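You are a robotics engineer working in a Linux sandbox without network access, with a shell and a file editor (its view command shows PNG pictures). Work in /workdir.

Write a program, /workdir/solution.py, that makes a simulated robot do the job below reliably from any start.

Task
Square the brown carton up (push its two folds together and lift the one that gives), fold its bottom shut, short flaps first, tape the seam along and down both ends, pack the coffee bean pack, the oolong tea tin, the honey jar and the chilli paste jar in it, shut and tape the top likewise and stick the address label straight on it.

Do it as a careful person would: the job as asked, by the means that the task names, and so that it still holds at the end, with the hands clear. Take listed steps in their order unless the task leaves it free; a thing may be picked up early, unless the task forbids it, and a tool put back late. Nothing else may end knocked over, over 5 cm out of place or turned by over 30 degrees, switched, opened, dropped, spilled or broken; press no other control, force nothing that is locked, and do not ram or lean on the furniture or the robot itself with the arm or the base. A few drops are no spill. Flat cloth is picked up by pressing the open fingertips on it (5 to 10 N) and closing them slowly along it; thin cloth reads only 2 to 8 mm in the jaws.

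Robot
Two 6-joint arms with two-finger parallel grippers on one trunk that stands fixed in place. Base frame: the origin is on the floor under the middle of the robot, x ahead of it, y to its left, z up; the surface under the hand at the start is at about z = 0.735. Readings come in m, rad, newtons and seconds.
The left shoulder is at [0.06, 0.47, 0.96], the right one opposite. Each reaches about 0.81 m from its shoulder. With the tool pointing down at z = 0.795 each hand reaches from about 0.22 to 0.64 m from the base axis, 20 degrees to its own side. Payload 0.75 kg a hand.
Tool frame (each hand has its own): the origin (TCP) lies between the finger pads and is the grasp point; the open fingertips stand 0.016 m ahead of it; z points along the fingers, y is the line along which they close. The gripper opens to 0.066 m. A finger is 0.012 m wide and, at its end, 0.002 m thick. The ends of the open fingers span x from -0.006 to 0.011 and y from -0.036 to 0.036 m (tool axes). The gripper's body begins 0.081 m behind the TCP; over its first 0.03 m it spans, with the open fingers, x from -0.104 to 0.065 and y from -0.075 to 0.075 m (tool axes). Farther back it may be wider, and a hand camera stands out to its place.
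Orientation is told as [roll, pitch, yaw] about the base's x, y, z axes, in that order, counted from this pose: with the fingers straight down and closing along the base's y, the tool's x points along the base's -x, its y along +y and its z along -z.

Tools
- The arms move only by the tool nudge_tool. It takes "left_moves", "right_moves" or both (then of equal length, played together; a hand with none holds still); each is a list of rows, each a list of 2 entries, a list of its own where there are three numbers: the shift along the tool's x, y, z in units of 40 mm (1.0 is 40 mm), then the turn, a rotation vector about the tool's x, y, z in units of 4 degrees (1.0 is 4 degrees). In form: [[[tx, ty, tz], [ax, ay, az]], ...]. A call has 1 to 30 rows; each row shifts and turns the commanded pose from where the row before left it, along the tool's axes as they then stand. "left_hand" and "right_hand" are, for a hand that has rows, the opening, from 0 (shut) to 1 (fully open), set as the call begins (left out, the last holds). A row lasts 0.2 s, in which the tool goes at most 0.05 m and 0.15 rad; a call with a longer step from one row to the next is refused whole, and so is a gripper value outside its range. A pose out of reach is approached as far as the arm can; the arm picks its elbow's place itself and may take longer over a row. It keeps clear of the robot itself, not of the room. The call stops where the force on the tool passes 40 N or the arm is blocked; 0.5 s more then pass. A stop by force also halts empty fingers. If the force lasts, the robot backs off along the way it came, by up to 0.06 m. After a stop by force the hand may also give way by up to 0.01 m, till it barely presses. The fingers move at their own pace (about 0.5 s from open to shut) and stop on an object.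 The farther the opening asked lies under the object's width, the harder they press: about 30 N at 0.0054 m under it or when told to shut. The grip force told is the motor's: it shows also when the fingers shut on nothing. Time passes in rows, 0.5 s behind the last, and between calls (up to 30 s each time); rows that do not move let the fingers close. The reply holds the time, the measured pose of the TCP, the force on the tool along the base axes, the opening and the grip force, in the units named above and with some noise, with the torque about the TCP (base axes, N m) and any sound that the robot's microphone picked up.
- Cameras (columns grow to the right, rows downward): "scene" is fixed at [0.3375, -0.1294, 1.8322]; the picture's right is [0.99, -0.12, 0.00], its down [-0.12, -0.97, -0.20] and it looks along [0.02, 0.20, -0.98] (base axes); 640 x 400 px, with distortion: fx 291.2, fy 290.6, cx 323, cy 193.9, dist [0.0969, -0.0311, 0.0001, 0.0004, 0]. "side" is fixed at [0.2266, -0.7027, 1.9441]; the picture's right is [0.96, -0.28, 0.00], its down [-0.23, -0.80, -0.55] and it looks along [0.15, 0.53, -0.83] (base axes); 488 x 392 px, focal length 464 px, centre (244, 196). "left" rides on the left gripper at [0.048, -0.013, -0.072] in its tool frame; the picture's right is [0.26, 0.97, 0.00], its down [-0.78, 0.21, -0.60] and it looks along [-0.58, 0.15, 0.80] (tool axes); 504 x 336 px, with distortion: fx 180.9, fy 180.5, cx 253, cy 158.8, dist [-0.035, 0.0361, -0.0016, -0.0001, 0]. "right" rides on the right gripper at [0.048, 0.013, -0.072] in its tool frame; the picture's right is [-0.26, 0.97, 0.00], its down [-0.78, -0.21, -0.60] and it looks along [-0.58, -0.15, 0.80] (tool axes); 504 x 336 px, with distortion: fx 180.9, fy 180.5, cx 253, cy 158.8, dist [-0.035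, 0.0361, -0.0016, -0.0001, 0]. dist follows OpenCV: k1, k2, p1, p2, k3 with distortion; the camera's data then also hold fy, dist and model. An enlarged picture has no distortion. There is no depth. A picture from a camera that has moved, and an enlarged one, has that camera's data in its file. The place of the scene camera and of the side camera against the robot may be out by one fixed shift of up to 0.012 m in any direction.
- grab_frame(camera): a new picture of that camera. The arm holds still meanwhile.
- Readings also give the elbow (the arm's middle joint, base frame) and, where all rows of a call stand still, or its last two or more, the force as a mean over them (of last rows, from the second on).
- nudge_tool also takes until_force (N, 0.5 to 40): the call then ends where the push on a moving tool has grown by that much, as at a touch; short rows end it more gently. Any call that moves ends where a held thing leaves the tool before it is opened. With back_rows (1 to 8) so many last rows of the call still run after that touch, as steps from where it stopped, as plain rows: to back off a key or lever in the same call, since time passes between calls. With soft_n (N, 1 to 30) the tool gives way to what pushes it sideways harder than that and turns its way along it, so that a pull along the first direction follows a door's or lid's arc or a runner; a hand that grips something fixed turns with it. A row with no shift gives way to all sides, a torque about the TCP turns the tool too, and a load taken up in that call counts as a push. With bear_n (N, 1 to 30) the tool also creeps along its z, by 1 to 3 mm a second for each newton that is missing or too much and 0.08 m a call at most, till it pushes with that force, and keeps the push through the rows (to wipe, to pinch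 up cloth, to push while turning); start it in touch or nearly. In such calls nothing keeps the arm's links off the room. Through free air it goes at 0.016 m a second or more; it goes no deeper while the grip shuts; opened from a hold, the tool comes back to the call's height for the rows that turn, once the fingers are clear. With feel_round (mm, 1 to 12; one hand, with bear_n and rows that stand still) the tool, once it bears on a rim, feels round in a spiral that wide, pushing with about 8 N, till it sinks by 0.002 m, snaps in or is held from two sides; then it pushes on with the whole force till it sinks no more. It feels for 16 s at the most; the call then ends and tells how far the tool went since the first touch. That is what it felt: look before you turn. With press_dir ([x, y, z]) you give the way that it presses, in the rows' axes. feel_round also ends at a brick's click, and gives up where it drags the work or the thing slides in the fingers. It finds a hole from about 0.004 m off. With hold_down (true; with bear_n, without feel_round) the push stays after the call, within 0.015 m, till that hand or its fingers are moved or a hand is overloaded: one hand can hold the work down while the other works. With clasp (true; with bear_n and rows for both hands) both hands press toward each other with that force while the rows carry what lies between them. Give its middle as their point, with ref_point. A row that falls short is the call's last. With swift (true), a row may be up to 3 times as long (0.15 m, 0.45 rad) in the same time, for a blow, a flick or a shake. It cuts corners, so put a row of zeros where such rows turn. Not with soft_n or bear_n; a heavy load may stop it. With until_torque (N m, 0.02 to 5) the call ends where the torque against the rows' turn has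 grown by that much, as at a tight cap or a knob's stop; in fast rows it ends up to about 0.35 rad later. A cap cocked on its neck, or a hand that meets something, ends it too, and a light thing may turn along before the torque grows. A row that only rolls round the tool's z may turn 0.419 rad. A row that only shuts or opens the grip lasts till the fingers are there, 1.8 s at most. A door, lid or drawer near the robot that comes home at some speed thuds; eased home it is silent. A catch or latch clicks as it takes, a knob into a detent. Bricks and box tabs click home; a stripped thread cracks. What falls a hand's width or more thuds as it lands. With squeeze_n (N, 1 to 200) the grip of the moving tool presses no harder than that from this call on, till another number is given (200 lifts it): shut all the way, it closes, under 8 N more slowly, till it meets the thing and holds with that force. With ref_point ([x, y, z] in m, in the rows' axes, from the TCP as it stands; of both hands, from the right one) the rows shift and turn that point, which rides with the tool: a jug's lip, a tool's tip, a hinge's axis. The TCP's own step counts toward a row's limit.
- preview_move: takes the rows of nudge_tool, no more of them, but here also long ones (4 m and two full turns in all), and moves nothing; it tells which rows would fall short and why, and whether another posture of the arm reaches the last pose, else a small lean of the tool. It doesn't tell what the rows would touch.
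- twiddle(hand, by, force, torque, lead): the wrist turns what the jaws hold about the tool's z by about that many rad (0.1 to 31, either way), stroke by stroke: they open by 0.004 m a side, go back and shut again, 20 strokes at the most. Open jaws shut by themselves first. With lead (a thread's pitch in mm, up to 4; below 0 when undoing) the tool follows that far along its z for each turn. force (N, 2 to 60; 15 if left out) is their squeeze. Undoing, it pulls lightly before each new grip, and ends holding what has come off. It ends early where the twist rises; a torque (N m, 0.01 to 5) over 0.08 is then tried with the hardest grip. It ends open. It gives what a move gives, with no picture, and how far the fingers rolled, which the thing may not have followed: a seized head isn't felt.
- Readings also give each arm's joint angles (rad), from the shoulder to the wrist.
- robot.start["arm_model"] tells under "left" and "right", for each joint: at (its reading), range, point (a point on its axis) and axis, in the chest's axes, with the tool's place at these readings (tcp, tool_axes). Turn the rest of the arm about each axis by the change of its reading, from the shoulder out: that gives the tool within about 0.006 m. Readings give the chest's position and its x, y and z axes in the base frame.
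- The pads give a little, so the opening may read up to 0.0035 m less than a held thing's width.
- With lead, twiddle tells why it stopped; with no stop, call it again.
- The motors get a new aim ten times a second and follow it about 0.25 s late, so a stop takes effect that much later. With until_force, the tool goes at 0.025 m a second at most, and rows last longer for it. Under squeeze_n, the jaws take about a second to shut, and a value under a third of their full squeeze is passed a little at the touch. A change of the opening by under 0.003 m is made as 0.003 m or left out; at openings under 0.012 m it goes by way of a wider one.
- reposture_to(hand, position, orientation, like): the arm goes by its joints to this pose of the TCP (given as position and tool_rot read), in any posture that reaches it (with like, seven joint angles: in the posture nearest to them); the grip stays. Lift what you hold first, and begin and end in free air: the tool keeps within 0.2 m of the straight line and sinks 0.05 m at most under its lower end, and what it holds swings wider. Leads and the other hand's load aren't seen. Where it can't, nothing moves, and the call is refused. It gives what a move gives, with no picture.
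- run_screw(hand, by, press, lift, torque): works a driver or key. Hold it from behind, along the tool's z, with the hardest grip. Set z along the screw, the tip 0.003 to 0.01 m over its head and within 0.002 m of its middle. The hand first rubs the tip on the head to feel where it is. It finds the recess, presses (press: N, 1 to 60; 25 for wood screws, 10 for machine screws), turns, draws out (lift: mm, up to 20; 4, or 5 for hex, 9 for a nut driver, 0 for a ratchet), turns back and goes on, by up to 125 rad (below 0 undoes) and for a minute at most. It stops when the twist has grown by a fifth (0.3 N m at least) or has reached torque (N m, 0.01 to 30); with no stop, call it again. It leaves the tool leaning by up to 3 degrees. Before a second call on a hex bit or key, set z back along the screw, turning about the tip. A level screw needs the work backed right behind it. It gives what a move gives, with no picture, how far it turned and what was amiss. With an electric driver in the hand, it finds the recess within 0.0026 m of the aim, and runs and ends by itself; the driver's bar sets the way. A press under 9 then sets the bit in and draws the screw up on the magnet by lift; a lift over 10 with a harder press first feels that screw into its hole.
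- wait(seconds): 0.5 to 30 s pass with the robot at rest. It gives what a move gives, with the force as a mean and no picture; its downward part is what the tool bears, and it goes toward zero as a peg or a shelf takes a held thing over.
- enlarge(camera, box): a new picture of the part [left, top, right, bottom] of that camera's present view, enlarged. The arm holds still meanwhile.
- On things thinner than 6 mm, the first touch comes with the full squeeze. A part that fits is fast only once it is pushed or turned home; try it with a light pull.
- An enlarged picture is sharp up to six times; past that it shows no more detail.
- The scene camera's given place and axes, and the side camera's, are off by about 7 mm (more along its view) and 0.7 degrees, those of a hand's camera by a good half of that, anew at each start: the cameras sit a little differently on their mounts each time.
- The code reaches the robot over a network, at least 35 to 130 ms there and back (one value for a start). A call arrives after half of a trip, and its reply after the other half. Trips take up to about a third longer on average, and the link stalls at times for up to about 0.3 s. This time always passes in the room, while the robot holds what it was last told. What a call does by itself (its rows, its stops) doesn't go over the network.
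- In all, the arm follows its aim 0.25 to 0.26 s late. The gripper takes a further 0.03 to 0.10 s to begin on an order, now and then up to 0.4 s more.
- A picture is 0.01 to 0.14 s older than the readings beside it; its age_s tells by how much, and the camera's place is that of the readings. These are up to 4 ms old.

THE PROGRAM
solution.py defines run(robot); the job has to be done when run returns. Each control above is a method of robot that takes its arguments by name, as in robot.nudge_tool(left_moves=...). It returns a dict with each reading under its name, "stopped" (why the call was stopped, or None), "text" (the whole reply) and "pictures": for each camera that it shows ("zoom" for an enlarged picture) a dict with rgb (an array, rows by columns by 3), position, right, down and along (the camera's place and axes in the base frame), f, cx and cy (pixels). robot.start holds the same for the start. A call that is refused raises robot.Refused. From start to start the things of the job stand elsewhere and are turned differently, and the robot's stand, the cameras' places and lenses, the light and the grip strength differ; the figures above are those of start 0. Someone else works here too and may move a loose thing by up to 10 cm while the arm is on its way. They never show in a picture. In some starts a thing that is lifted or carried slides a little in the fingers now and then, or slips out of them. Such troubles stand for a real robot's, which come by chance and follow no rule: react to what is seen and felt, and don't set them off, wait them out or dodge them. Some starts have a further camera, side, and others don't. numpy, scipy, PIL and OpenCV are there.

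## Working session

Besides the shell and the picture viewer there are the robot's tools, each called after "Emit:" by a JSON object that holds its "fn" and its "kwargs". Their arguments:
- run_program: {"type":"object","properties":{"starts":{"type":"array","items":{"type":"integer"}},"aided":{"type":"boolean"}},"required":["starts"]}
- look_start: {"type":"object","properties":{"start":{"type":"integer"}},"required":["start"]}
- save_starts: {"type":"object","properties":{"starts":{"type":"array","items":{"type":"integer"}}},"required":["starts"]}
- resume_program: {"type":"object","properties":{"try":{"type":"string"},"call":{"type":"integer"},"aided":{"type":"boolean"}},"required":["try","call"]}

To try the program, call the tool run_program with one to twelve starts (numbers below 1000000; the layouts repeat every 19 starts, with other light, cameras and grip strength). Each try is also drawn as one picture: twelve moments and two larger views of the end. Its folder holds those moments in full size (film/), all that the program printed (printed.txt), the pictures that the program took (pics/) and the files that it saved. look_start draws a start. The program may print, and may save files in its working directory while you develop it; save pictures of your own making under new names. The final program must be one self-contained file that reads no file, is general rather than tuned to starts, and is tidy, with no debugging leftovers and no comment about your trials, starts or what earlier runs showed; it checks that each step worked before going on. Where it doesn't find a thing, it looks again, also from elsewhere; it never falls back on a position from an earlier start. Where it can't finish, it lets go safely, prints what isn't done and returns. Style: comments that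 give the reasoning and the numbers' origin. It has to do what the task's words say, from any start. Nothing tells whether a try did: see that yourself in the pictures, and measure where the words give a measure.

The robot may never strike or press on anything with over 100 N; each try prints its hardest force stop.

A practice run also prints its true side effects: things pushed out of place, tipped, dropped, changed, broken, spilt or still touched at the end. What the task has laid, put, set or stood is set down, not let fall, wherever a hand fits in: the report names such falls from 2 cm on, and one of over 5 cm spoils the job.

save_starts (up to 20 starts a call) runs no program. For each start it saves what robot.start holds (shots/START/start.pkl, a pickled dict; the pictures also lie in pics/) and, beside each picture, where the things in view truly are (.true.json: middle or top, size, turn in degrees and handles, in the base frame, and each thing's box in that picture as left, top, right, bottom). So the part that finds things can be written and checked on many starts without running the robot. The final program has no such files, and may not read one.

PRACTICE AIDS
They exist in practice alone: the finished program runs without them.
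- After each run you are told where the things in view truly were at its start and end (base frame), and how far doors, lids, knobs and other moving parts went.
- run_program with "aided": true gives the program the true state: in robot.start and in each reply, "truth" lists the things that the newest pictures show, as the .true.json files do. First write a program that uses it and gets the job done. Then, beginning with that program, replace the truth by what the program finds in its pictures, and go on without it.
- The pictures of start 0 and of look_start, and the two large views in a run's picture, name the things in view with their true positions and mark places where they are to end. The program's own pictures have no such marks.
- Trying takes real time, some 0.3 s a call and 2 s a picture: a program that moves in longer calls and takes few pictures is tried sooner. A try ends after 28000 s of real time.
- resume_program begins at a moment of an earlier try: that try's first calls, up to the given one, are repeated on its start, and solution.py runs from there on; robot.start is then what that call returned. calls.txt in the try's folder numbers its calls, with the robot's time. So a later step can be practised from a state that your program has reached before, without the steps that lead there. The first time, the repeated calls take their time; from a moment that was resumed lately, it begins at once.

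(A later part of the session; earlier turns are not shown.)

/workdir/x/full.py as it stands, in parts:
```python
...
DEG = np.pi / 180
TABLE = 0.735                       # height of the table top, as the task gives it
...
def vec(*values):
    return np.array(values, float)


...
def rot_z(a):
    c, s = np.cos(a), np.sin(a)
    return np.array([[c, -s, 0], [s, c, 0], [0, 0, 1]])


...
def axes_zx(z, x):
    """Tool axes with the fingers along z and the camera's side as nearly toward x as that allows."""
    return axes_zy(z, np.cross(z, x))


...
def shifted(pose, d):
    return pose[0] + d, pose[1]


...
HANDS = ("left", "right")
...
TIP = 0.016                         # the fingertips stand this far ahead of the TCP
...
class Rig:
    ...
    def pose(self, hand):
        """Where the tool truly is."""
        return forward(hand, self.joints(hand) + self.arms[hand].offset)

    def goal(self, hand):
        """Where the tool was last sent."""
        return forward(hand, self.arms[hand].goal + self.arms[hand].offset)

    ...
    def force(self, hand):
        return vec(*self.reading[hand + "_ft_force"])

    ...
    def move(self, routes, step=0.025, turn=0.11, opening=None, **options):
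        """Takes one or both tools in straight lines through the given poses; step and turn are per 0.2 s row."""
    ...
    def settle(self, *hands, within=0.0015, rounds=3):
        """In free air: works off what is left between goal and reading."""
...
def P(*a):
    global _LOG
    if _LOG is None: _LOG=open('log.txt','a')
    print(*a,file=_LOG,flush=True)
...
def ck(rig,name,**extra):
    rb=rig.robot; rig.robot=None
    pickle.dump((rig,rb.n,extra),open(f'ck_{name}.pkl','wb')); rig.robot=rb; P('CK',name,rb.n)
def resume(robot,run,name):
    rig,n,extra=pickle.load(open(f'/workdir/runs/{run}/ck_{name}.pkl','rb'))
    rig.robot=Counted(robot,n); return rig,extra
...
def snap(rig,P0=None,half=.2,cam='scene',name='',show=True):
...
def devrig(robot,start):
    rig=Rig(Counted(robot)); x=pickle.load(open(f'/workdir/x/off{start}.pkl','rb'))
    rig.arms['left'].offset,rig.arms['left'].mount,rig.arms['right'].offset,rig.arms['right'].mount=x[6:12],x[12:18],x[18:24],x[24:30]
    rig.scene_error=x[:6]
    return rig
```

```bash
cd /workdir; cat src/a_math.py src/b_rig.py; cat x/devtools.py; cat build.py; cat L
```

```text
import cv2
import numpy as np
from scipy.optimize import least_squares
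from scipy.spatial.transform import Rotation

# ------------------------------------------------------------------ geometry
# A pose is a pair (position, rotation matrix); the matrix's columns are the frame's axes in the base frame.

X, Y, Z = np.eye(3)
DEG = np.pi / 180
TABLE = 0.735                       # height of the table top, as the task gives it
DOWN = np.diag([-1.0, 1.0, -1.0])   # the tool's axes at roll = pitch = yaw = 0


class Trouble(Exception):
    """A step cannot go on; the text says why."""


def vec(*values):
    return np.array(values, float)


def norm(v):
    return float(np.linalg.norm(v))


def unit(v):
    return np.asarray(v, float) / norm(v)


def rot_x(a):
    c, s = np.cos(a), np.sin(a)
    return np.array([[1, 0, 0], [0, c, -s], [0, s, c]])


def rot_y(a):
    c, s = np.cos(a), np.sin(a)
    return np.array([[c, 0, s], [0, 1, 0], [-s, 0, c]])


def rot_z(a):
    c, s = np.cos(a), np.sin(a)
    return np.array([[c, -s, 0], [s, c, 0], [0, 0, 1]])


def rot(v):
    """Rotation matrix of a rotation vector."""
    return cv2.Rodrigues(np.asarray(v, float))[0]


def rotvec(m):
    return Rotation.from_matrix(m).as_rotvec()


def wrap(a, period=2 * np.pi):
    return (a + period / 2) % period - period / 2


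def heading(v):
    return float(np.arctan2(v[1], v[0]))


def axes_zy(z, y):
    """Tool axes with the fingers along z and closing as nearly along y as that allows."""
    z = unit(z)
    y = unit(y - z * (y @ z))
    return np.c_[np.cross(y, z), y, z]


def axes_zx(z, x):
    """Tool axes with the fingers along z and the camera's side as nearly toward x as that allows."""
    return axes_zy(z, np.cross(z, x))


def compose(a, b):
    return a[0] + a[1] @ b[0], a[1] @ b[1]


def invert(a):
    return -a[1].T @ a[0], a[1].T


def between(a, b, t):
    return a[0] + (b[0] - a[0]) * t, a[1] @ rot(rotvec(a[1].T @ b[1]) * t)


def shifted(pose, d):
    return pose[0] + d, pose[1]


# ---------------------------------------------------------------- kinematics
# Link lengths, shoulder places and joint ranges are those of robot.start["arm_model"]. Its third joint is fixed and
# left out, and the left arm's yaw and roll joints count the other way round.

HANDS = ("left", "right")
SIGN = {"left": -1, "right": 1}
SHOULDER = {"left": vec(0.06, 0.47, 0.96), "right": vec(0.06, -0.47, 0.96)}
UPPER_ARM, UPPER_ARM_CRANK = np.hypot(0.3, 0.06), np.arctan2(0.06, 0.3)
FOREARM, WRIST_TO_TCP = 0.3, 0.2
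JOINT_LOW = vec(-3.054, -1.815, 0.035, -3.054, -1.832, -3.054)
JOINT_HIGH = vec(3.054, 1.221, 3.106, 3.054, 2.199, 3.054)
FLANGE = np.array([[0, 0, 1.0], [0, 1, 0], [-1, 0, 0]])
TIP = 0.016                         # the fingertips stand this far ahead of the TCP


def links(hand, q):
    """Elbow, wrist centre and tool pose at the joint angles q."""
    s = SIGN[hand]
    base = rot_z(s * q[0])
    elbow = SHOULDER[hand] + base @ vec(np.sin(q[1] + UPPER_ARM_CRANK), 0, np.cos(q[1] + UPPER_ARM_CRANK)) * UPPER_ARM
    fore = base @ rot_y(q[1] + q[2] - np.pi / 2)
    wrist = elbow + fore[:, 0] * FOREARM
    tool = fore @ rot_x(s * q[3]) @ rot_y(q[4]) @ rot_x(s * q[5]) @ FLANGE
    return elbow, wrist, (wrist + tool[:, 2] * WRIST_TO_TCP, tool)


def forward(hand, q):
    return links(hand, q)[2]


def postures(hand, pose):
    """The two elbow-up sets of joint angles that give the pose (wrist bent either way); none if out of reach."""
    s = SIGN[hand]
    w = pose[0] - pose[1][:, 2] * WRIST_TO_TCP - SHOULDER[hand]
    d = norm(w)
    if not 0.05 < d < UPPER_ARM + FOREARM - 1e-4:
        return []
    yaw = heading(w)
    lift = np.arctan2(np.hypot(w[0], w[1]), w[2]) - np.arccos((UPPER_ARM**2 + d * d - FOREARM**2) / (2 * UPPER_ARM * d))
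    bend = np.pi - np.arccos((UPPER_ARM**2 + FOREARM**2 - d * d) / (2 * UPPER_ARM * FOREARM))
    m = (rot_z(yaw) @ rot_y(lift + bend - np.pi / 2)).T @ pose[1] @ FLANGE.T
    return [vec(s * yaw, lift - UPPER_ARM_CRANK, bend + UPPER_ARM_CRANK, s * np.arctan2(k * m[1, 0], -k * m[2, 0]),
                k * np.arccos(np.clip(m[0, 0], -1, 1)), s * np.arctan2(k * m[0, 1], k * m[0, 2])) for k in (1, -1)]


def slack(q):
    """How far (rad) a posture is from the joints' ends, the stretched elbow and the straight (singular) wrist."""
    return float(min((q - JOINT_LOW).min(), (JOINT_HIGH - q).min(), q[2] - 0.36, abs(q[4]) - 0.1))


# -------------------------------------------------------------------- motion

# The soft joints come to rest short of their command: by their friction, against the way they last moved, and the
# shoulder also by its sag. Both are added to the command beforehand (rad, from command minus reading in free moves).
FRICTION = vec(0.25, 1.0, 0.5, 0.3, 0.3, 0.3) * DEG
SAG = vec(0, 0.8, 0, 0, 0, 0) * DEG
MAX_OPENING = 0.066


class Arm:
    """What is known of one arm. True joint angles are the readings plus `offset`."""

    def __init__(self, hand, reading):
        self.hand = hand
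        self.offset = np.zeros(6)
        self.mount = np.zeros(6)        # shift and turn of the hand camera on its mount, in tool axes
        self.way = np.zeros(6)          # -1..1 for each joint: the side of its friction that it leans on
        self.trim = np.zeros(6)         # further lead that a load has been found to need
        self.goal = reading.copy()      # the joint readings that are aimed at
        self.command = forward(hand, reading)   # copy of the robot's commanded pose, from which its rows count

    def restart(self, reading):
        """After a stop the robot's commanded pose is the measured one."""
        self.goal, self.command = reading, forward(self.hand, reading)
        self.way, self.trim = np.zeros(6), np.zeros(6)

    def lead(self):
        return FRICTION * self.way - SAG + self.trim

    def solve(self, pose, near):
        """Joint readings for a true pose, in the posture nearest to `near`; None if there is none."""
        found = [q - self.offset for q in postures(self.hand, pose)]
        return min(found, key=lambda q: np.abs(q - near).sum()) if found else None

    def track(self, poses, start):
        """Joint readings along closely spaced poses; None where the arm cannot follow them without a jump."""
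        out = []
        for pose in poses:
            q = self.solve(pose, start)
            if q is None or slack(q) < 0.04 or np.abs(q - start).max() > 0.7:
                return None
            out.append(q)
            start = q
        return out


class Rig:
    """Moves both arms in true coordinates and keeps the newest readings."""

    def __init__(self, robot):
        self.robot = robot
        self.reading = robot.start
        self.arms = {hand: Arm(hand, self.joints(hand)) for hand in HANDS}

    def joints(self, hand):
        return np.delete(vec(*self.reading[hand + "_joint angles"]), 2)

    def pose(self, hand):
        """Where the tool truly is."""
        return forward(hand, self.joints(hand) + self.arms[hand].offset)

    def goal(self, hand):
        """Where the tool was last sent."""
        return forward(hand, self.arms[hand].goal + self.arms[hand].offset)

    def width(self, hand):
        return self.reading[hand + "_width"]

    def force(self, hand):
        return vec(*self.reading[hand + "_ft_force"])

    def send(self, commands, opening=None, **options):
        """Plays commanded poses as rows, 30 to a call. Returns False if the robot stopped or fell short."""
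        count = len(next(iter(commands.values())))
        for first in range(0, count, 30):
            call = dict(options)
            for hand, poses in commands.items():
                arm, rows = self.arms[hand], []
                for pose in poses[first:first + 30]:
                    shift, turn = compose(invert(arm.command), pose)
                    rows.append([(shift / 0.04).tolist(), (rotvec(turn) / (4 * DEG)).tolist()])
                    arm.command = pose
                call[hand + "_moves"] = rows
                if opening and hand in opening:
                    call[hand + "_hand"] = float(np.clip(opening[hand] / MAX_OPENING, 0, 1))
            self.reading = self.robot.nudge_tool(**call)
            log_move(self, commands)  # DEV
            if self.reading["stopped"] or "out of reach" in self.reading["text"]:
                for hand in commands:
                    self.arms[hand].restart(self.joints(hand))
                return False
        return True

    def follow(self, tracks, opening=None, **options):
        """Plays tracks of joint readings, with each joint led by its friction in the way that it is going."""
        commands = {}
        for hand, track in tracks.items():
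            arm, poses = self.arms[hand], []
            for q in track:
                arm.way = np.clip(arm.way + (q - arm.goal) / (0.25 * DEG), np.maximum(arm.way - 1, -1),
                                  np.minimum(arm.way + 1, 1))
                arm.goal = q
                poses.append(forward(hand, q + arm.lead()))
            commands[hand] = poses
        return self.send(commands, opening, **options)

    def sample(self, routes, step, turn, starts=None):
        """Cuts routes (lists of poses, equally long for both hands) into steps that the hands take together."""
        out = {hand: [starts[hand] if starts else self.goal(hand)] for hand in routes}
        for i in range(len(next(iter(routes.values())))):
            legs = {hand: (out[hand][-1], route[i]) for hand, route in routes.items()}
            n = int(np.ceil(max(max(norm(b[0] - a[0]) / step, norm(rotvec(a[1].T @ b[1])) / turn, 0.5)
                                for a, b in legs.values())))
            for hand, (a, b) in legs.items():
                out[hand] += [between(a, b, (k + 1) / n) for k in range(n)]
        return {hand: poses[1:] for hand, poses in out.items()}

    def move(self, routes, step=0.025, turn=0.11, opening=None, **options):
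        """Takes one or both tools in straight lines through the given poses; step and turn are per 0.2 s row."""
        routes = {hand: route if isinstance(route, list) else [route] for hand, route in routes.items()}
        tracks = {}
        for hand, poses in self.sample(routes, step, turn).items():
            tracks[hand] = self.arms[hand].track(poses, self.arms[hand].goal)
            if tracks[hand] is None:
                raise Trouble(f"the {hand} arm cannot reach along the way it needs")
        return self.follow(tracks, opening, **options)

    def settle(self, *hands, within=0.0015, rounds=3):
        """In free air: works off what is left between goal and reading."""
        for _ in range(rounds):
            commands = {}
            for hand in hands:
                arm = self.arms[hand]
                (p, r), (gp, gr) = self.pose(hand), self.goal(hand)
                if norm(p - gp) < within and norm(rotvec(r.T @ gr)) < 0.8 * DEG:
                    continue
                miss = np.clip(arm.goal - self.joints(hand), -1.5 * DEG, 1.5 * DEG)
                arm.trim += miss
                commands[hand] = [forward(hand, arm.goal + arm.lead())]
            if not commands or not self.send(commands):
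                return

    def grip(self, opening, rows=3, **options):
        """Sets the openings (m) while the arms stand still."""
        return self.send({hand: [self.arms[hand].command] * rows for hand in opening}, opening, **options)

    def swing(self, hand, q):
        """Goes by the joints to the joint readings q; for large turns and changes of posture in free air."""
        arm = self.arms[hand]
        arm.way = np.clip(arm.way + (q - arm.goal) / (0.25 * DEG), -1, 1)
        arm.goal, arm.trim = q, np.zeros(6)
        arm.command = forward(hand, q + arm.lead())
        self.reading = self.robot.reposture_to(
            hand=hand, position=arm.command[0].tolist(), like=np.insert(q, 2, 0.0).tolist(),
            orientation=Rotation.from_matrix(arm.command[1] @ DOWN).as_euler("xyz").tolist())
        log_move(self, [hand])  # DEV
# appended after the sources in dev builds
import pickle,json,os,time,sys
np.set_printoptions(precision=4,suppress=True,linewidth=190)
_LOG=None
def P(*a):
    global _LOG
    if _LOG is None: _LOG=open('log.txt','a')
    print(*a,file=_LOG,flush=True)
def log_move(rig,hands):
    r=rig.reading
    for h in hands:
        (p,R),(gp,gR)=rig.pose(h),rig.goal(h)
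        P(f"#{rig.robot.n} t={r['time']} {h[0]} {np.round(gp,3)} e{np.round((p-gp)*1000).astype(int)} r{np.round(rotvec(R@gR.T)/DEG,1)} F{rig.force(h)} w{r[h+'_width']} {r[h+'_finger_force']} q{np.round(rig.joints(h),2)}")
    extra=[l for l in r['text'].split('\n') if not l.startswith(('time','left_','right_','chest','left joints','right joints'))]
    if extra: P('   !!',extra)
class Counted:
    def __init__(s,robot,n=0): s._r=robot; s.n=n; s.start=robot.start; s.Refused=robot.Refused; s.truth={}; s._t(robot.start)
    def _t(s,r):
        if r.get('truth'): s.truth={t['name'].replace('brown carton ',''):t for t in r['truth']}
    def __getattr__(s,k):
        f=getattr(s._r,k)
        def g(**kw):
            s.n+=1; r=f(**kw); s._t(r); return r
        return g
def ck(rig,name,**extra):
    rb=rig.robot; rig.robot=None
    pickle.dump((rig,rb.n,extra),open(f'ck_{name}.pkl','wb')); rig.robot=rb; P('CK',name,rb.n)
def resume(robot,run,name):
    rig,n,extra=pickle.load(open(f'/workdir/runs/{run}/ck_{name}.pkl','rb'))
    rig.robot=Counted(robot,n); return rig,extra
_shot=[0]
def snap(rig,P0=None,half=.2,cam='scene',name='',show=True):
    if not hasattr(rig,'cam0'): rig.cam0={}
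    if cam not in HANDS and cam not in rig.cam0:
        v=rig.robot.start['pictures'].get(cam) or rig.robot.grab_frame(camera=cam)['pictures'][cam]
        rig.cam0[cam]={a:(b if a!='rgb' else b.shape) for a,b in v.items()}
    if cam in HANDS: z=rig.robot.grab_frame(camera=cam)['pictures'][cam]
    else:
        p=rig.cam0[cam]; d=P0-p['position']; H,W=p['rgb'][:2]
        u,v=p['cx']+p['f']*(d@p['right'])/(d@p['along']),p['cy']+p['f']*(d@p['down'])/(d@p['along']); r=half*p['f']/(d@p['along']); rw=r*W/H
        z=rig.robot.enlarge(camera=cam,box=[int(max(0,u-rw)),int(max(0,v-r)),int(min(W,u+rw)),int(min(H,v+r))])['pictures']['zoom']
    f=f's{_shot[0]:02d}_{name}'; _shot[0]+=1
    cv2.imwrite(f+'.png',z['rgb'][:,:,::-1]); json.dump({k:(v.tolist() if hasattr(v,'tolist') else v) for k,v in z.items() if k!='rgb'},open(f+'.json','w'))
    if show: angles(rig,f)
    return z
def angles(rig,tag=''):
    T=rig.robot.truth
    P('   ANG',tag,' '.join(f"{''.join(w[0] for w in n.split())}={t['now']:.0f}" for n,t in sorted(T.items()) if 'now' in t),[(t['centre'],t['yaw'],t['tilt']) for n,t in T.items() if n in('brown carton','red tape gun')])
def devrig(robot,start):
    rig=Rig(Counted(robot)); x=pickle.load(open(f'/workdir/x/off{start}.pkl','rb'))
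    rig.arms['left'].offset,rig.arms['left'].mount,rig.arms['right'].offset,rig.arms['right'].mount=x[6:12],x[12:18],x[18:24],x[24:30]
    rig.scene_error=x[:6]
    return rig
#!/usr/bin/env python3
"""build.py            -> final solution.py (no DEV lines)
   build.py exp.py     -> x/full.py (sources+devtools) and solution.py = experiment importing it"""
import sys,glob,re
src=''.join(open(f).read() for f in sorted(glob.glob('/workdir/src/*.py')))
open('/workdir/x/full.py','w').write(src+'\n'+open('/workdir/x/devtools.py').read())
if len(sys.argv)>1:
    if sys.argv[1]!='-': open('/workdir/solution.py','w').write("import sys; sys.path.insert(0,'/workdir/x')\nfrom full import *\n"+open(sys.argv[1]).read())
else:
    open('/workdir/solution.py','w').write(''.join(l for l in src.splitlines(True) if not l.rstrip().endswith('# DEV')))
#!/bin/bash
# L [cols] [width] : show log of the newest run and montage its snaps to v/m.png
d=${D:-$(ls -d /workdir/runs/* | tail -1)}; echo $d; grep -E "${G:-.}" $d/log.txt | tail -${N:-60} | cut -c1-${C:-210}; tail -4 $d/printed.txt | cut -c1-300
rm -f /workdir/v/m.png; ls $d/s[0-9]*.png >/dev/null 2>&1 && python3 /workdir/mont.py /workdir/v/m.png ${1:-3} ${2:-480} $d/s[0-9]*.png
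```

View /workdir/start0/pics/000_side.png

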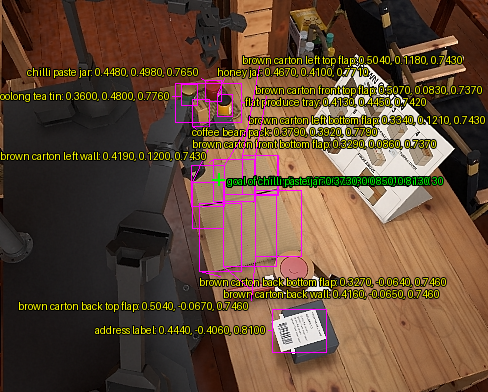

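```bash
cd /workdir; cat e1.py; cat shots/7/pics/*scene.true.json | python3 -c "
import json,sys
d=json.load(sys.stdin)
for t in (d if isinstance(d,list) else d.get('things',d)): print(t)
" | cut -c1-420; ls runs/011_start7 runs/011_start7/film; ls v
```

```text
import full
full.log_move=lambda *a:None
def run(robot):
    rig,k=resume(robot,'008_start7','down');O,e1=k['O'],k['e1']; e2=np.cross(Z,e1)
    M=O+e1*.18+Z*.05
    def RR(p,t):
        R=axes_zx(-Z*np.cos(t*DEG)-e1*np.sin(t*DEG),-e2); return p-R@vec(0,-.033,TIP),R
    def RL(p,t):
        R=axes_zx(-Z*np.cos(t*DEG)+e1*np.sin(t*DEG),-e2); return p-R@vec(0,.033,TIP),R
    def tips():
        l=rig.pose('left');r=rig.pose('right')
        a=l[0]+l[1]@vec(0,.033,TIP)-O;b=r[0]+r[1]@vec(0,-.033,TIP)-O
        return np.round([a@e1*1e3,a[2]*1e3,b@e1*1e3,b[2]*1e3],1),rig.force('left'),rig.force('right')
    rig.move({h:shifted(rig.goal(h),Z*.04) for h in HANDS},opening={h:.066 for h in HANDS})
    for zl,zr in ((.003,.0095),(.001,.0095),(.003,.007),(.001,.007),(.005,.011)):
        c=rig.robot.truth['brown carton'];e1=rot_z(c['yaw']*DEG)@X; e2=np.cross(Z,e1); O=vec(*c['centre'][:2],TABLE)-e1*.11
        rig.move({'left':RL(O-e1*.008+Z*.02,20),'right':RR(O+e1*.378+Z*.02,15)},step=.01)
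        rig.move({'left':RL(O-e1*.008+Z*zl,20),'right':RR(O+e1*.378+Z*zr,15)},step=.005);rig.settle('left','right',within=.0007,rounds=4)
        P('try',zl,zr,tips())
        for d in (.002,.012,.022):
            rig.move({'left':RL(O+e1*d+Z*zl,20),'right':RR(O+e1*(.37-d)+Z*zr,15)},step=.004)
            T=rig.robot.truth;P('  ',tips(),T['left wall']['now'],T['brown carton']['foot_top_z'],rig.reading['stopped'])
            if T['left wall']['now']>5: break
        if zl==.003 and zr==.0095:
            for h,box in (('left',[250,100,370,180]),('right',[130,100,250,180])):
                snap(rig,cam=h,show=False)
        if T['left wall']['now']>5: break
        rig.move({'left':RL(O-e1*.008+Z*zl,20),'right':RR(O+e1*.378+Z*zr,15)},step=.008)
    snap(rig,M);ck(rig,'poke',O=O,e1=e1)
{'name': 'brown carton', 'centre': [0.361, 0.13, 0.737], 'size': [0.22, 0.101, 0.004], 'yaw': -91.0, 'tilt': 0, 'foot_top_z': [0.735, 0.738]}
{'name': 'coffee bean pack', 'centre': [0.369, 0.528, 0.779], 'size': [0.052, 0.036, 0.078], 'yaw': -28.0, 'tilt': 0, 'foot_top_z': [0.74, 0.818], 'box': [106, 178, 142, 202]}
{'name': 'brown carton inside', 'top': [0.316, 0.131, 0.813], 'size': [0.208, 0.138], 'yaw': -91.0}
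{'name': 'oolong tea tin', 'centre': [0.449, 0.486, 0.776], 'size': [0.05, 0.05, 0.072], 'yaw': -28.0, 'tilt': 0, 'foot_top_z': [0.74, 0.812], 'box': [138, 146, 166, 176]}
{'name': 'honey jar', 'centre': [0.327, 0.449, 0.771], 'size': [0.048, 0.048, 0.062], 'yaw': -28.0, 'tilt': 0, 'foot_top_z': [0.74, 0.802], 'box': [137, 194, 165, 220]}
{'name': 'chilli paste jar', 'centre': [0.406, 0.406, 0.765], 'size': [0.052, 0.052, 0.05], 'yaw': -28.0, 'tilt': 0, 'foot_top_z': [0.74, 0.79], 'box': [164, 169, 191, 195]}
{'name': 'address label', 'centre': [0.394, -0.356, 0.81], 'size': [0.076, 0.114, 0.0], 'yaw': -90.0, 'tilt': 0, 'foot_top_z': [0.809, 0.811], 'box': [464, 201, 499, 251]}
{'name': 'label feeder', 'centre': [0.42, -0.356, 0.772], 'size': [0.12, 0.118, 0.075], 'yaw': -90.0, 'tilt': 0, 'foot_top_z': [0.735, 0.81], 'box': [448, 190, 508, 245]}
{'name': 'red tape gun', 'centre': [0.419, -0.195, 0.764], 'size': [0.307, 0.125, 0.058], 'yaw': 4.0, 'tilt': 0, 'foot_top_z': [0.735, 0.793], 'handles': [[0.327, -0.218, 0.764]], 'box': [384, 155, 438, 274]}
{'name': 'flat produce tray', 'centre': [0.388, 0.467, 0.742], 'size': [0.18, 0.19, 0.014], 'yaw': -28.0, 'tilt': 0, 'foot_top_z': [0.735, 0.749], 'box': [105, 147, 204, 233]}
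{'name': 'brown carton left bottom flap', 'centre': [0.276, 0.166, 0.743], 'handles': [[0.246, 0.143, 0.744]], 'moves': 'turns', 'axis': [-0.02, -1.0, 0.03], 'pivot': [0.315, 0.166, 0.743], 'now': 0.0, 'shut_open': [90.0, 0.0], 'box': [227, 227, 291, 266]}
{'name': 'brown carton left wall', 'centre': [0.361, 0.165, 0.743], 'moves': 'turns', 'axis': [-1.0, 0.02, 0.0], 'pivot': [0.36, 0.09, 0.744], 'now': 2.0, 'shut_open': [90.0, 0.0], 'box': [234, 193, 299, 237]}
{'name': 'brown carton front bottom flap', 'centre': [0.272, 0.131, 0.737], 'handles': [[0.243, 0.168, 0.737]], 'moves': 'turns', 'axis': [0.02, 1.0, 0.0], 'pivot': [0.31, 0.131, 0.737], 'now': 0.0, 'shut_open': [90.0, 0.0], 'box': [227, 238, 312, 274]}
runs/011_start7:
calls.txt
ck_poke.pkl
film
film.png
log.txt
pics
printed.txt
s00_.json
s00_.png
s01_.json
s01_.png
s02_.json
s02_.png
solution.py

runs/011_start7/film:
00_8s.png
01_15s.png
02_20s.png
03_26s.png
04_31s.png
05_36s.png
06_47s.png
07_52s.png
08_58s.png
09_64s.png
10_65s.png
11_65s.png
m.png
m2.png
o0.png
o16.png
o7.png
sc0.png
sc12.png
sc18.png
sc6.png
```

```bash
cd /workdir; cat > e1.py <<'EOF'
import full
full.log_move=lambda *a:None
def run(robot):
    rig,k=resume(robot,'008_start7','down');O,e1=k['O'],k['e1']; e2=np.cross(Z,e1)
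    M=O+e1*.18+Z*.05
    def RR(p,t):
        R=axes_zx(-Z*np.cos(t*DEG)-e1*np.sin(t*DEG),-e2); return p-R@vec(0,-.033,TIP),R
    def RL(p,t):
        R=axes_zx(-Z*np.cos(t*DEG)+e1*np.sin(t*DEG),-e2); return p-R@vec(0,.033,TIP),R
    def tips():
        l=rig.pose('left');r=rig.pose('right')
        a=l[0]+l[1]@vec(0,.033,TIP)-O;b=r[0]+r[1]@vec(0,-.033,TIP)-O
        return np.round([a@e1*1e3,a[2]*1e3,b@e1*1e3,b[2]*1e3],1),rig.force('left'),rig.force('right')
    def show(tag):
        T=rig.robot.truth;P('  ',tag,tips(),T['left wall']['now'],T['brown carton']['foot_top_z'],round(T['back wall']['pivot'][2]-TABLE,4),rig.reading['stopped'])
        return T['left wall']['now']
    rig.move({h:shifted(rig.goal(h),Z*.04) for h in HANDS},opening={h:.066 for h in HANDS})
    for zl,zr in ((.002,.008),(.002,.007),(.004,.008)):
        c=rig.robot.truth['brown carton'];e1=rot_z(c['yaw']*DEG)@X; e2=np.cross(Z,e1); O=vec(*c['centre'][:2],TABLE)-e1*.11
        rig.move({'left':RL(O-e1*.008+Z*.02,20),'right':RR(O+e1*.378+Z*.02,15)},step=.01)
        rig.move({'left':RL(O-e1*.008+Z*zl,20),'right':RR(O+e1*.378+Z*zr,15)},step=.005);rig.settle('left','right',within=.0007,rounds=4)
        P('try',zl,zr,tips())
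        for d,up in ((.002,0),(.008,0),(.012,.003),(.012,.012),(.016,.02),(.02,.025),(.024,.025),(.027,.025)):
            rig.move({'left':RL(O+e1*d+Z*zl,20),'right':RR(O+e1*(.37-d)+Z*(zr+up),15)},step=.004)
            a=show((d,up))
            if a>8 or rig.reading['stopped']: break
        snap(rig,M)
        if a>8: break
        rig.move({'left':RL(O+e1*.004+Z*zl,20),'right':RR(O+e1*.366+Z*zr,15)},step=.008)
        rig.move({'left':RL(O-e1*.008+Z*zl,20),'right':RR(O+e1*.378+Z*zr,15)},step=.008)
    ck(rig,'poke',O=O,e1=e1)
EOF
./build.py e1.py
```

```text
(no output)
```

Emit:
{"fn": "resume_program", "kwargs": {"try": "008_start7", "call": 6, "aided": true}}

```text
start 7: the program ran to its end; ended at 55 s after 46 calls; force stops 4, the hardest at 44 N; side effects: none; picture: runs/012_start7/film.png
truly, at the start (base frame, m): brown carton middle [0.361, 0.13, 0.737], turned -91.0 degrees; coffee bean pack middle [0.369, 0.528, 0.779], turned -28.0 degrees; brown carton inside top [0.316, 0.131, 0.813], turned -91.0 degrees; oolong tea tin middle [0.449, 0.486, 0.776], turned -28.0 degrees; honey jar middle [0.327, 0.449, 0.771], turned -28.0 degrees; chilli paste jar middle [0.406, 0.406, 0.765], turned -28.0 degrees; address label middle [0.394, -0.356, 0.81], turned -90.0 degrees; label feeder middle [0.42, -0.356, 0.772], turned -90.0 degrees; red tape gun middle [0.419, -0.195, 0.764], turned 4.0 degrees; flat produce tray middle [0.388, 0.467, 0.742], turned -28.0 degrees; brown carton left bottom flap middle [0.276, 0.166, 0.743], turned to 0.0 degrees (shut 90.0, open 0.0); brown carton left wall middle [0.361, 0.165, 0.743], turned to 2.0 degrees (shut 90.0, open 0.0); brown carton front bottom flap middle [0.272, 0.131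, 0.737], turned to 0.0 degrees (shut 90.0, open 0.0)
truly, at the end (base frame, m): brown carton middle [0.377, 0.182, 0.737], turned -91.0 degrees; coffee bean pack middle [0.369, 0.528, 0.779], turned -28.0 degrees; brown carton inside top [0.333, 0.182, 0.813], turned -91.0 degrees; oolong tea tin middle [0.449, 0.486, 0.776], turned -28.0 degrees; honey jar middle [0.327, 0.449, 0.771], turned -28.0 degrees; chilli paste jar middle [0.406, 0.406, 0.765], turned -28.0 degrees; address label middle [0.394, -0.356, 0.81], turned -90.0 degrees; brown carton left wall middle [0.378, 0.217, 0.743], turned to 2.0 degrees (shut 90.0, open 0.0); brown carton right bottom flap middle [0.291, -0.002, 0.739], turned to -0.0 degrees (shut 90.0, open 0.0); brown carton back wall middle [0.376, 0.032, 0.746], turned to 178.0 degrees (shut 90.0, open 0.0); brown carton left bottom flap middle [0.293, 0.218, 0.743], turned to -0.2 degrees (shut 90.0, open 0.0); brown carton left top flap middle [0.463, 0.216, 0.743], turned to 0.1 degrees (shut 90.0, open 0.0); brown carton back bottom flap middle [0.287, 0.033, 0.746], turned to 0.2 degrees (shut 90.0, open 0.0); brown carton front bottom flap middle [0.289, 0.183, 0.737], turned to 0.3 degrees (shut 90.0, open 0.0); brown carton front top flap middle [0.466, 0.181, 0.737], turned to 0.1 degrees (shut 90.0, open 0.0); brown carton back top flap middle [0.465, 0.031, 0.746], turned to 0.2 degrees (shut 90.0, open 0.0)
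truly, parts that move: brown carton left bottom flap turns from 90 (shut) to 0 (open) degrees: 0 at the start, -0.2 to 0 on the way, -0.2 at the end; brown carton left wall turns from 90 (shut) to 0 (open) degrees: 2 at the start, 2 to 7.4 on the way, 2 at the end; brown carton front bottom flap turns from 90 (shut) to 0 (open) degrees: 0 at the start, 0 to 0.4 on the way, 0.3 at the end; brown carton right wall turns from 90 (shut) to 0 (open) degrees: 2 at the start, 2 to 7.4 on the way, 2 at the end; brown carton right bottom flap turns from 90 (shut) to 0 (open) degrees: -0 at the start, -0 to -0 on the way, -0 at the end; brown carton left top flap turns from 90 (shut) to 0 (open) degrees: 0 at the start, 0 to 0.2 on the way, 0.1 at the end; brown carton back wall turns from 90 (shut) to 0 (open) degrees: 178 at the start, 172.6 to 178 on the way, 178 at the end; brown carton back bottom flap turns from 90 (shut) to 0 (open) degrees: 0 at the start, 0 to 0.2 on the way, 0.2 at the end
```

```bash
cd /workdir; ./L
```

```text
/workdir/runs/012_start7
try 0.002 0.008 (array([ -8.5,   9.9, 380.1,   5.3]), array([-1.8,  0.9,  7.5]), array([ 1. ,  0.5, -1.2]))
   (0.002, 0) (array([ -2.1,  11.3, 379.4,   6.1]), array([-5.1, 14.2, 18.5]), array([ -2.2, -13.3,  -0.8])) 2.0 [0.735, 0.746] 0.022 None
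   (0.008, 0) (array([  4. ,  11.1, 377.2,   3.8]), array([-2. , 10.5, 14.7]), array([ -2.6, -16.2,  -1.2])) 2.0 [0.735, 0.745] 0.019 None
   (0.012, 0.003) (array([  5.2,  10.7, 376.2,   4.9]), array([-5.1, 17. , 19.5]), array([ -2.7, -19.2,  -1.7])) 2.0 [0.735, 0.745] 0.02 None
   (0.012, 0.012) (array([  5.3,  10.9, 376.8,   7.5]), array([-6.7, 19.2, 27. ]), array([  1.1, -13.2,  -8.6])) 2.1 [0.735, 0.746] 0.022 None
   (0.016, 0.02) (array([  4.7,  11.8, 376.7,  13. ]), array([0.5, 0.3, 0.5]), array([1.2, 0.2, 0.4])) 2.0 [0.735, 0.741] 0.008 stopped in row 3 (left hand): the force on the tool passed its limit at 41 N (the 
   ANG s00_ bw=178 fbf=0 ftf=0 lbf=-0 ltf=0 lw=2 rbf=-0 rw=2 [([0.373, 0.181, 0.737], -93.0, 0), ([0.419, -0.214, 0.764], 13.0, 0)]
try 0.002 0.007 (array([ -6.6,   6.2, 381.5,   4.4]), array([-2.4, -0.2,  8.6]), array([ 0. , -0.9,  0.2]))
   (0.002, 0) (array([  0.3,   6.9, 369. ,  10.7]), array([-3.5,  4.9,  7.4]), array([-3. , -7.1,  1.2])) 2.0 [0.735, 0.739] 0.009 None
   (0.008, 0) (array([  0.6,   7. , 368.3,  10.1]), array([-5.9, 11.4, 10.8]), array([ -6.3, -14.6,   6. ])) 2.0 [0.735, 0.738] 0.009 None
   (0.012, 0.003) (array([  0.9,   6.7, 368.6,   9.5]), array([-7. , 18.4, 17.8]), array([ -6.1, -17.5,   3.3])) 2.0 [0.735, 0.738] 0.009 None
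   (0.012, 0.012) (array([  1.1,   6.7, 369.4,  11.1]), array([-5.2, 18.2, 14.3]), array([  0.9, -11.1,  -2.3])) 2.0 [0.735, 0.74] 0.011 None
   (0.016, 0.02) (array([  1.9,   6.7, 369.8,  16.6]), array([-7.2, 20.3, 16.2]), array([ -1.6, -14.7,  -3.8])) 2.0 [0.735, 0.743] 0.016 None
   (0.02, 0.025) (array([  2.6,   6.6, 369.9,  20.7]), array([-7. , 26.6, 19.6]), array([ -1. , -20. ,  -2.2])) 2.1 [0.735, 0.745] 0.021 None
   (0.024, 0.025) (array([  2.5,   6.6, 370.7,  23.1]), array([-8.9, 30.5, 20.7]), array([ -5.2, -29.7,   1.2])) 2.1 [0.735, 0.747] 0.023 None
   (0.027, 0.025) (array([  3.2,   7.2, 370.6,  23.1]), array([-1.9,  1.1,  8.1]), array([ 0.8, -1.1, -0.8])) 2.0 [0.735, 0.746] 0.022 stopped in row 1 (left hand): the force on the tool passed its limit at 40 
   ANG s01_ bbf=0 btf=0 bw=178 fbf=0 lbf=-0 ltf=0 lw=2 rbf=-0 rw=2 [([0.38, 0.184, 0.741], -92.0, 2)]
try 0.004 0.008 (array([ -8.2,   3.5, 378.2,   8. ]), array([-2.5, -0.1,  1.5]), array([-2.3, -2.9,  1.2]))
   (0.002, 0) (array([ -3.3,   2.8, 366.6,  10.2]), array([-3. ,  4.7,  3.8]), array([-3.2, -7.9,  1.4])) 2.0 [0.735, 0.738] 0.009 None
   (0.008, 0) (array([ -2.9,   2.7, 366.7,   9.9]), array([-4.7, 13.2,  8.4]), array([ -5.9, -14.9,   5.2])) 2.0 [0.735, 0.738] 0.009 None
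   (0.012, 0.003) (array([ -2.6,   2.7, 367.5,   9.2]), array([-4.6, 17. ,  8.4]), array([ -5.3, -17.4,   3.9])) 2.0 [0.735, 0.738] 0.009 None
   (0.012, 0.012) (array([ -1.4,   2.5, 368.5,  10.2]), array([-2.6, 13.8,  5.5]), array([ -1. , -11.9,  -2.9])) 2.5 [0.735, 0.739] 0.01 None
   (0.016, 0.02) (array([ -0.6,   2.8, 368.8,  17. ]), array([-4.4, 19. ,  8.1]), array([ -0.5, -15.9,  -3. ])) 4.9 [0.735, 0.739] 0.016 None
   (0.02, 0.025) (array([ -0.5,   2.6, 368.4,  20.4]), array([-5.3, 24.1, 12.7]), array([ -1.7, -18.7,  -2. ])) 6.2 [0.735, 0.739] 0.02 None
   (0.024, 0.025) (array([ -0.3,   2.2, 369.1,  23.3]), array([-6.9, 28.4, 13.5]), array([ -5.5, -29.7,   3.4])) 7.4 [0.735, 0.738] 0.023 None
   (0.027, 0.025) (array([ -0.2,   2.5, 368.8,  23.3]), array([-9.4, 33.5, 19.7]), array([ -6.5, -33.5,   4.5])) 7.4 [0.735, 0.739] 0.023 None
   ANG s02_ bbf=0 bw=173 fbf=0 ftf=0 lbf=-0 ltf=0 lw=7 rbf=-0 rw=7 [([0.383, 0.18, 0.737], -91.0, 0)]
CK poke 52
```

```bash
cd /workdir
cat > e1.py <<'EOF'
import full
full.log_move=lambda *a:None
def run(robot):
    rig,k=resume(robot,'008_start7','down');O,e1=k['O'],k['e1']; e2=np.cross(Z,e1)
    M=O+e1*.18+Z*.05
    def RR(p,t):
        R=axes_zx(-Z*np.cos(t*DEG)-e1*np.sin(t*DEG),-e2); return p-R@vec(0,-.033,TIP),R
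    def RL(p,t):
        R=axes_zx(-Z*np.cos(t*DEG)+e1*np.sin(t*DEG),-e1); return p-R@vec(-.005,0,TIP),R
    def tips():
        l=rig.pose('left');r=rig.pose('right')
        a=l[0]+l[1]@vec(-.005,0,TIP)-O;b=r[0]+r[1]@vec(0,-.033,TIP)-O
        return np.round([a@e1*1e3,a[2]*1e3,b@e1*1e3,b[2]*1e3],1),rig.force('left'),rig.force('right')
    def show(tag):
        T=rig.robot.truth;c=T['brown carton'];P('  ',tag,*tips(),T['left wall']['now'],c['foot_top_z'],round((vec(*c['centre'])-O)@e1-.11,3),c['yaw'],rig.reading['stopped'])
        return T['left wall']['now']
    rig.move({h:shifted(rig.goal(h),Z*.06) for h in HANDS},opening={'left':.045,'right':.066})
    snap(rig,M)
    c=rig.robot.truth['brown carton'];e1=rot_z(c['yaw']*DEG)@X; e2=np.cross(Z,e1); O=vec(*c['centre'][:2],TABLE)-e1*.11
    rig.move({'left':RL(O-e1*.012+Z*.03,27),'right':RR(O+e1*.38+Z*.03,15)})
    rig.move({'left':RL(O-e1*.01+Z*.003,27),'right':RR(O+e1*.378+Z*.008,15)},step=.005);rig.settle('left','right',within=.0007,rounds=4)
    show('down')
    def at(th,s,dl,dr,tl=27,tr=15,lz=.002):
        return RL(O+e1*(s+dl)+Z*lz,tl),RR(O+e1*(s+.22)+Z*.0035+(e1*np.cos(th*DEG)+Z*np.sin(th*DEG))*(.15-dr),tr)
    for a in ((2,0,.004,.004),(2,0,.012,.012),(7,0,.013,.013),(12,0,.013,.013),(20,0,.011,.011),(30,.02,.01,.01),(45,.05,.008,.008,27,20),(60,.08,.006,.007,30,25),(75,.08,.004,.007,36,30),(85,.08,.003,.007,42,30)):
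        l,r=at(*a); rig.move({'left':l,'right':r},step=.006); th=show(a)
        if a[0]==45: snap(rig,M); snap(rig,M,cam='side')
        if a[0]==20 and th<8: return
    snap(rig,M,cam='side'); ck(rig,'open',O=O,e1=e1)
    rig.move({'left':[RL(O+e1*.05+Z*.01,42),RL(O+e1*.03+Z*.12,42)]}); show('left away')
    for th in (90,100,90,80,100,115,100,85,115,130,110,90,75):
        rig.move({'right':at(th,.08,0,.006,0,30)[1]},step=.008); show(th)
    p=rig.goal('right'); rig.move({'right':shifted(p,e1*.03+Z*.05)}); show('off'); rig.robot.wait(seconds=3); snap(rig,M,cam='side')
    ck(rig,'end',O=O,e1=e1)
EOF
./build.py e1.py
```

```text
(no output)
```

Emit:
{"fn": "resume_program", "kwargs": {"try": "008_start7", "call": 6, "aided": true}}

```text
start 7: the program ran to its end; ended at 25 s after 11 calls; force stops 3, the hardest at 47 N; side effects: pc carton left is still touched; picture: runs/013_start7/film.png
truly, at the start (base frame, m): brown carton middle [0.361, 0.13, 0.737], turned -91.0 degrees; coffee bean pack middle [0.369, 0.528, 0.779], turned -28.0 degrees; brown carton inside top [0.316, 0.131, 0.813], turned -91.0 degrees; oolong tea tin middle [0.449, 0.486, 0.776], turned -28.0 degrees; honey jar middle [0.327, 0.449, 0.771], turned -28.0 degrees; chilli paste jar middle [0.406, 0.406, 0.765], turned -28.0 degrees; address label middle [0.394, -0.356, 0.81], turned -90.0 degrees; label feeder middle [0.42, -0.356, 0.772], turned -90.0 degrees; red tape gun middle [0.419, -0.195, 0.764], turned 4.0 degrees; flat produce tray middle [0.388, 0.467, 0.742], turned -28.0 degrees; brown carton left bottom flap middle [0.276, 0.166, 0.743], turned to 0.0 degrees (shut 90.0, open 0.0); brown carton left wall middle [0.361, 0.165, 0.743], turned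 to 2.0 degrees (shut 90.0, open 0.0); brown carton front bottom flap middle [0.272, 0.131, 0.737], turned to 0.0 degrees (shut 90.0, open 0.0)
truly, at the end (base frame, m): brown carton middle [0.374, 0.176, 0.737], turned -93.0 degrees; coffee bean pack middle [0.369, 0.528, 0.779], turned -28.0 degrees; brown carton inside top [0.33, 0.179, 0.813], turned -93.0 degrees; oolong tea tin middle [0.449, 0.486, 0.776], turned -28.0 degrees; honey jar middle [0.327, 0.449, 0.771], turned -28.0 degrees; chilli paste jar middle [0.406, 0.406, 0.765], turned -28.0 degrees; address label middle [0.394, -0.356, 0.81], turned -90.0 degrees; brown carton left wall middle [0.376, 0.211, 0.743], turned to 2.0 degrees (shut 90.0, open 0.0); brown carton left bottom flap middle [0.291, 0.216, 0.743], turned to -0.1 degrees (shut 90.0, open 0.0); brown carton left top flap middle [0.461, 0.207, 0.743], turned to 0.2 degrees (shut 90.0, open 0.0); brown carton front bottom flap middle [0.286, 0.181, 0.737], turned to 0.3 degrees (shut 90.0, open 0.0); brown carton front top flap middle [0.463, 0.171, 0.737], turned to 0.1 degrees (shut 90.0, open 0.0); brown carton right bottom flap middle [0.279, -0.004, 0.739], turned to 0.1 degrees (shut 90.0, open 0.0); brown carton back wall middle [0.366, 0.027, 0.746], turned to 178.0 degrees (shut 90.0, open 0.0); brown carton back bottom flap middle [0.277, 0.032, 0.746], turned to 0.1 degrees (shut 90.0, open 0.0); red tape gun middle [0.419, -0.211, 0.764], turned 12.0 degrees
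truly, parts that move: brown carton left bottom flap turns from 90 (shut) to 0 (open) degrees: 0 at the start, -0.1 to 0.2 on the way, -0.1 at the end; brown carton left wall turns from 90 (shut) to 0 (open) degrees: 2 at the start, 2 to 2.1 on the way, 2 at the end; brown carton front bottom flap turns from 90 (shut) to 0 (open) degrees: 0 at the start, -0.2 to 0.3 on the way, 0.3 at the end; brown carton right wall turns from 90 (shut) to 0 (open) degrees: 2 at the start, 2 to 2 on the way, 2 at the end; brown carton right bottom flap turns from 90 (shut) to 0 (open) degrees: -0 at the start, -0 to 0.1 on the way, 0.1 at the end; brown carton left top flap turns from 90 (shut) to 0 (open) degrees: 0 at the start, 0 to 0.3 on the way, 0.2 at the end; brown carton back wall turns from 90 (shut) to 0 (open) degrees: 178 at the start, 178 to 178 on the way, 178 at the end; brown carton back bottom flap turns from 90 (shut) to 0 (open) degrees: 0 at the start, 0 to 0.1 on the way, 0.1 at the end
```

```bash
cd /workdir; ./L
```

```text
/workdir/runs/013_start7
   ANG s00_ bbf=0 bw=178 fbf=0 lbf=0 ltf=0 lw=2 rbf=-0 rw=2 [([0.363, 0.13, 0.789], -92.0, 1), ([0.419, -0.211, 0.764], 12.0, 0)]
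   down [ -8.8  15.5 381.7   5.4] [-0.2 -0.1  6.1] [ 0.2 -1.2 -0.5] 2.0 [0.735, 0.746] -0.049 -94.0 stopped in row 1 (left hand): the force on the tool passed its limit at 45 N (the readings are from after the 
   (2, 0, 0.004, 0.004) [ -7.9  15.6 383.8   4.1] [0.  2.2 7. ] [ 2.  -1.8 -1.2] 2.0 [0.735, 0.745] -0.047 -93.0 stopped in row 4 (left hand): the force on the tool passed its limit at 44 N (the readings are fr
   (2, 0, 0.012, 0.012) [  5.5  16.6 377.5   3.2] [-3.  15.7 22.7] [ -2.8 -24.1   0.5] 2.0 [0.735, 0.744] -0.052 -93.0 None
   (7, 0, 0.013, 0.013) [  5.6  16.9 378.6   6.9] [-2.2  2.6  9.2] [ 0.9 -2.5  0.3] 2.0 [0.735, 0.745] -0.052 -94.0 stopped in row 3 (left hand): the force on the tool passed its limit at 47 N (the readings are
   (12, 0, 0.013, 0.013) [ 12.9  15.8 351.5  32. ] [ 0.3  8.2 20.4] [ 0.7 -0.1 -2.8] 2.0 [0.735, 0.739] -0.046 -93.0 None
   (20, 0, 0.011, 0.011) [ 12.9  15.3 348.2  52.5] [ 4.9  0.7 13.6] [ 0.2 -0.3 -2.9] 2.0 [0.735, 0.739] -0.046 -93.0 None
```

```bash
cd /workdir; python3 - <<'EOF'
s=open('e1.py').read()
s=s.replace("""rig,k=resume(robot,'008_start7','down');O,e1=k['O'],k['e1']; e2=np.cross(Z,e1)
""","""rig=devrig(robot,7)
    c=rig.robot.truth['brown carton'];e1=rot_z(c['yaw']*DEG)@X; e2=np.cross(Z,e1); O=vec(*c['centre'][:2],TABLE)-e1*.11
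""")
a=s.index("    rig.move({h:shifted(rig.goal(h),Z*.06)"); b=s.index("    rig.move({'left':RL(O-e1*.012+Z*.03,27)")
s=s[:a]+"    rig.move({'left':RL(O-e1*.012+Z*.13,27),'right':RR(O+e1*.38+Z*.13,15)},opening={'left':.045,'right':.066})\n"+s[b:]
s=s.replace("    show('down')\n","    show('down'); ck(rig,'down',O=O,e1=e1)\n")
open('e1.py','w').write(s)
EOF
./build.py e1.py
```

```text
(no output)
```

Emit:
{"fn": "run_program", "kwargs": {"starts": [7], "aided": true}}

```text
start 7: the program ran to its end; ended at 16 s after 12 calls; force stops 1, the hardest at 45 N; side effects: pc carton left is still touched; picture: runs/014_start7/film.png
truly, at the start (base frame, m): brown carton middle [0.361, 0.13, 0.737], turned -91.0 degrees; coffee bean pack middle [0.369, 0.528, 0.779], turned -28.0 degrees; brown carton inside top [0.316, 0.131, 0.813], turned -91.0 degrees; oolong tea tin middle [0.449, 0.486, 0.776], turned -28.0 degrees; honey jar middle [0.327, 0.449, 0.771], turned -28.0 degrees; chilli paste jar middle [0.406, 0.406, 0.765], turned -28.0 degrees; address label middle [0.394, -0.356, 0.81], turned -90.0 degrees; label feeder middle [0.42, -0.356, 0.772], turned -90.0 degrees; red tape gun middle [0.419, -0.195, 0.764], turned 4.0 degrees; flat produce tray middle [0.388, 0.467, 0.742], turned -28.0 degrees; brown carton left bottom flap middle [0.276, 0.166, 0.743], turned to 0.0 degrees (shut 90.0, open 0.0); brown carton left wall middle [0.361, 0.165, 0.743], turned to 2.0 degrees (shut 90.0, open 0.0); brown carton front bottom flap middle [0.272, 0.131, 0.737], turned to 0.0 degrees (shut 90.0, open 0.0)
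truly, at the end (base frame, m): brown carton middle [0.36, 0.116, 0.737], turned -89.0 degrees; coffee bean pack middle [0.369, 0.528, 0.779], turned -28.0 degrees; brown carton inside top [0.315, 0.116, 0.813], turned -89.0 degrees; oolong tea tin middle [0.449, 0.486, 0.776], turned -28.0 degrees; honey jar middle [0.327, 0.449, 0.771], turned -28.0 degrees; chilli paste jar middle [0.406, 0.406, 0.765], turned -28.0 degrees; address label middle [0.394, -0.356, 0.81], turned -90.0 degrees; brown carton left wall middle [0.36, 0.152, 0.743], turned to 2.0 degrees (shut 90.0, open 0.0); brown carton back wall middle [0.362, -0.033, 0.746], turned to 178.0 degrees (shut 90.0, open 0.0); brown carton back bottom flap middle [0.273, -0.035, 0.746], turned to 0.0 degrees (shut 90.0, open 0.0); brown carton left top flap middle [0.444, 0.153, 0.743], turned to 0.0 degrees (shut 90.0, open 0.0); brown carton left bottom flap middle [0.275, 0.15, 0.743], turned to 0.0 degrees (shut 90.0, open 0.0); brown carton back top flap middle [0.451, -0.032, 0.746], turned to 0.0 degrees (shut 90.0, open 0.0); brown carton front top flap middle [0.449, 0.118, 0.737], turned to 0.0 degrees (shut 90.0, open 0.0); brown carton front bottom flap middle [0.271, 0.115, 0.737], turned to 0.0 degrees (shut 90.0, open 0.0); red tape gun middle [0.419, -0.202, 0.764], turned 0.0 degrees
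truly, parts that move: brown carton left bottom flap turns from 90 (shut) to 0 (open) degrees: 0 at the start, 0 to 0 on the way, 0 at the end; brown carton left wall turns from 90 (shut) to 0 (open) degrees: 2 at the start, 2 to 2 on the way, 2 at the end; brown carton front bottom flap turns from 90 (shut) to 0 (open) degrees: 0 at the start, 0 to 0 on the way, 0 at the end; brown carton right wall turns from 90 (shut) to 0 (open) degrees: 2 at the start, 2 to 2 on the way, 2 at the end; brown carton back wall turns from 90 (shut) to 0 (open) degrees: 178 at the start, 178 to 178 on the way, 178 at the end; brown carton back bottom flap turns from 90 (shut) to 0 (open) degrees: 0 at the start, 0 to 0 on the way, 0 at the end; brown carton left top flap turns from 90 (shut) to 0 (open) degrees: 0 at the start, 0 to 0 on the way, 0 at the end; brown carton back top flap turns from 90 (shut) to 0 (open) degrees: 0 at the start, 0 to 0 on the way, 0 at the end
```

```bash
cd /workdir; ./L
```

```text
/workdir/runs/014_start7
   down [ -8.5   5.9 378.1   6.1] [ 9.2 -7.1 15.4] [ 1.3  1.7 -0.5] 2.0 [0.735, 0.738] 0.0 -91.0 None
CK down 7
   (2, 0, 0.004, 0.004) [ -8.7   5.9 367.6  12.3] [ 2.6 15.  30.1] [-2.2 -3.4  1.2] 2.0 [0.735, 0.738] 0.0 -91.0 None
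   (2, 0, 0.012, 0.012) [ -8.5   6.2 365.8  10.7] [0.5 0.1 0.2] [ 2.4  1.9 -0.4] 2.0 [0.735, 0.741] 0.0 -91.0 stopped in row 2 (left hand): the force on the tool passed its limit at 45 N (the readings are from 
   (7, 0, 0.013, 0.013) [ 12.3   6.8 354.5  25.7] [-3.   4.4  7.6] [ 0.9 -0.1 -2.1] 2.0 [0.735, 0.738] 0.013 -89.0 None
   (12, 0, 0.013, 0.013) [ 13.2   7.  353.   36.2] [-4.   4.5  6.4] [-0.5 -0.3 -2.8] 2.0 [0.735, 0.739] 0.013 -89.0 None
   (20, 0, 0.011, 0.011) [ 12.7   7.1 350.   54.9] [-0.2 -0.2  4. ] [-0.2 -0.4 -2.9] 2.0 [0.735, 0.739] 0.014 -89.0 None
```

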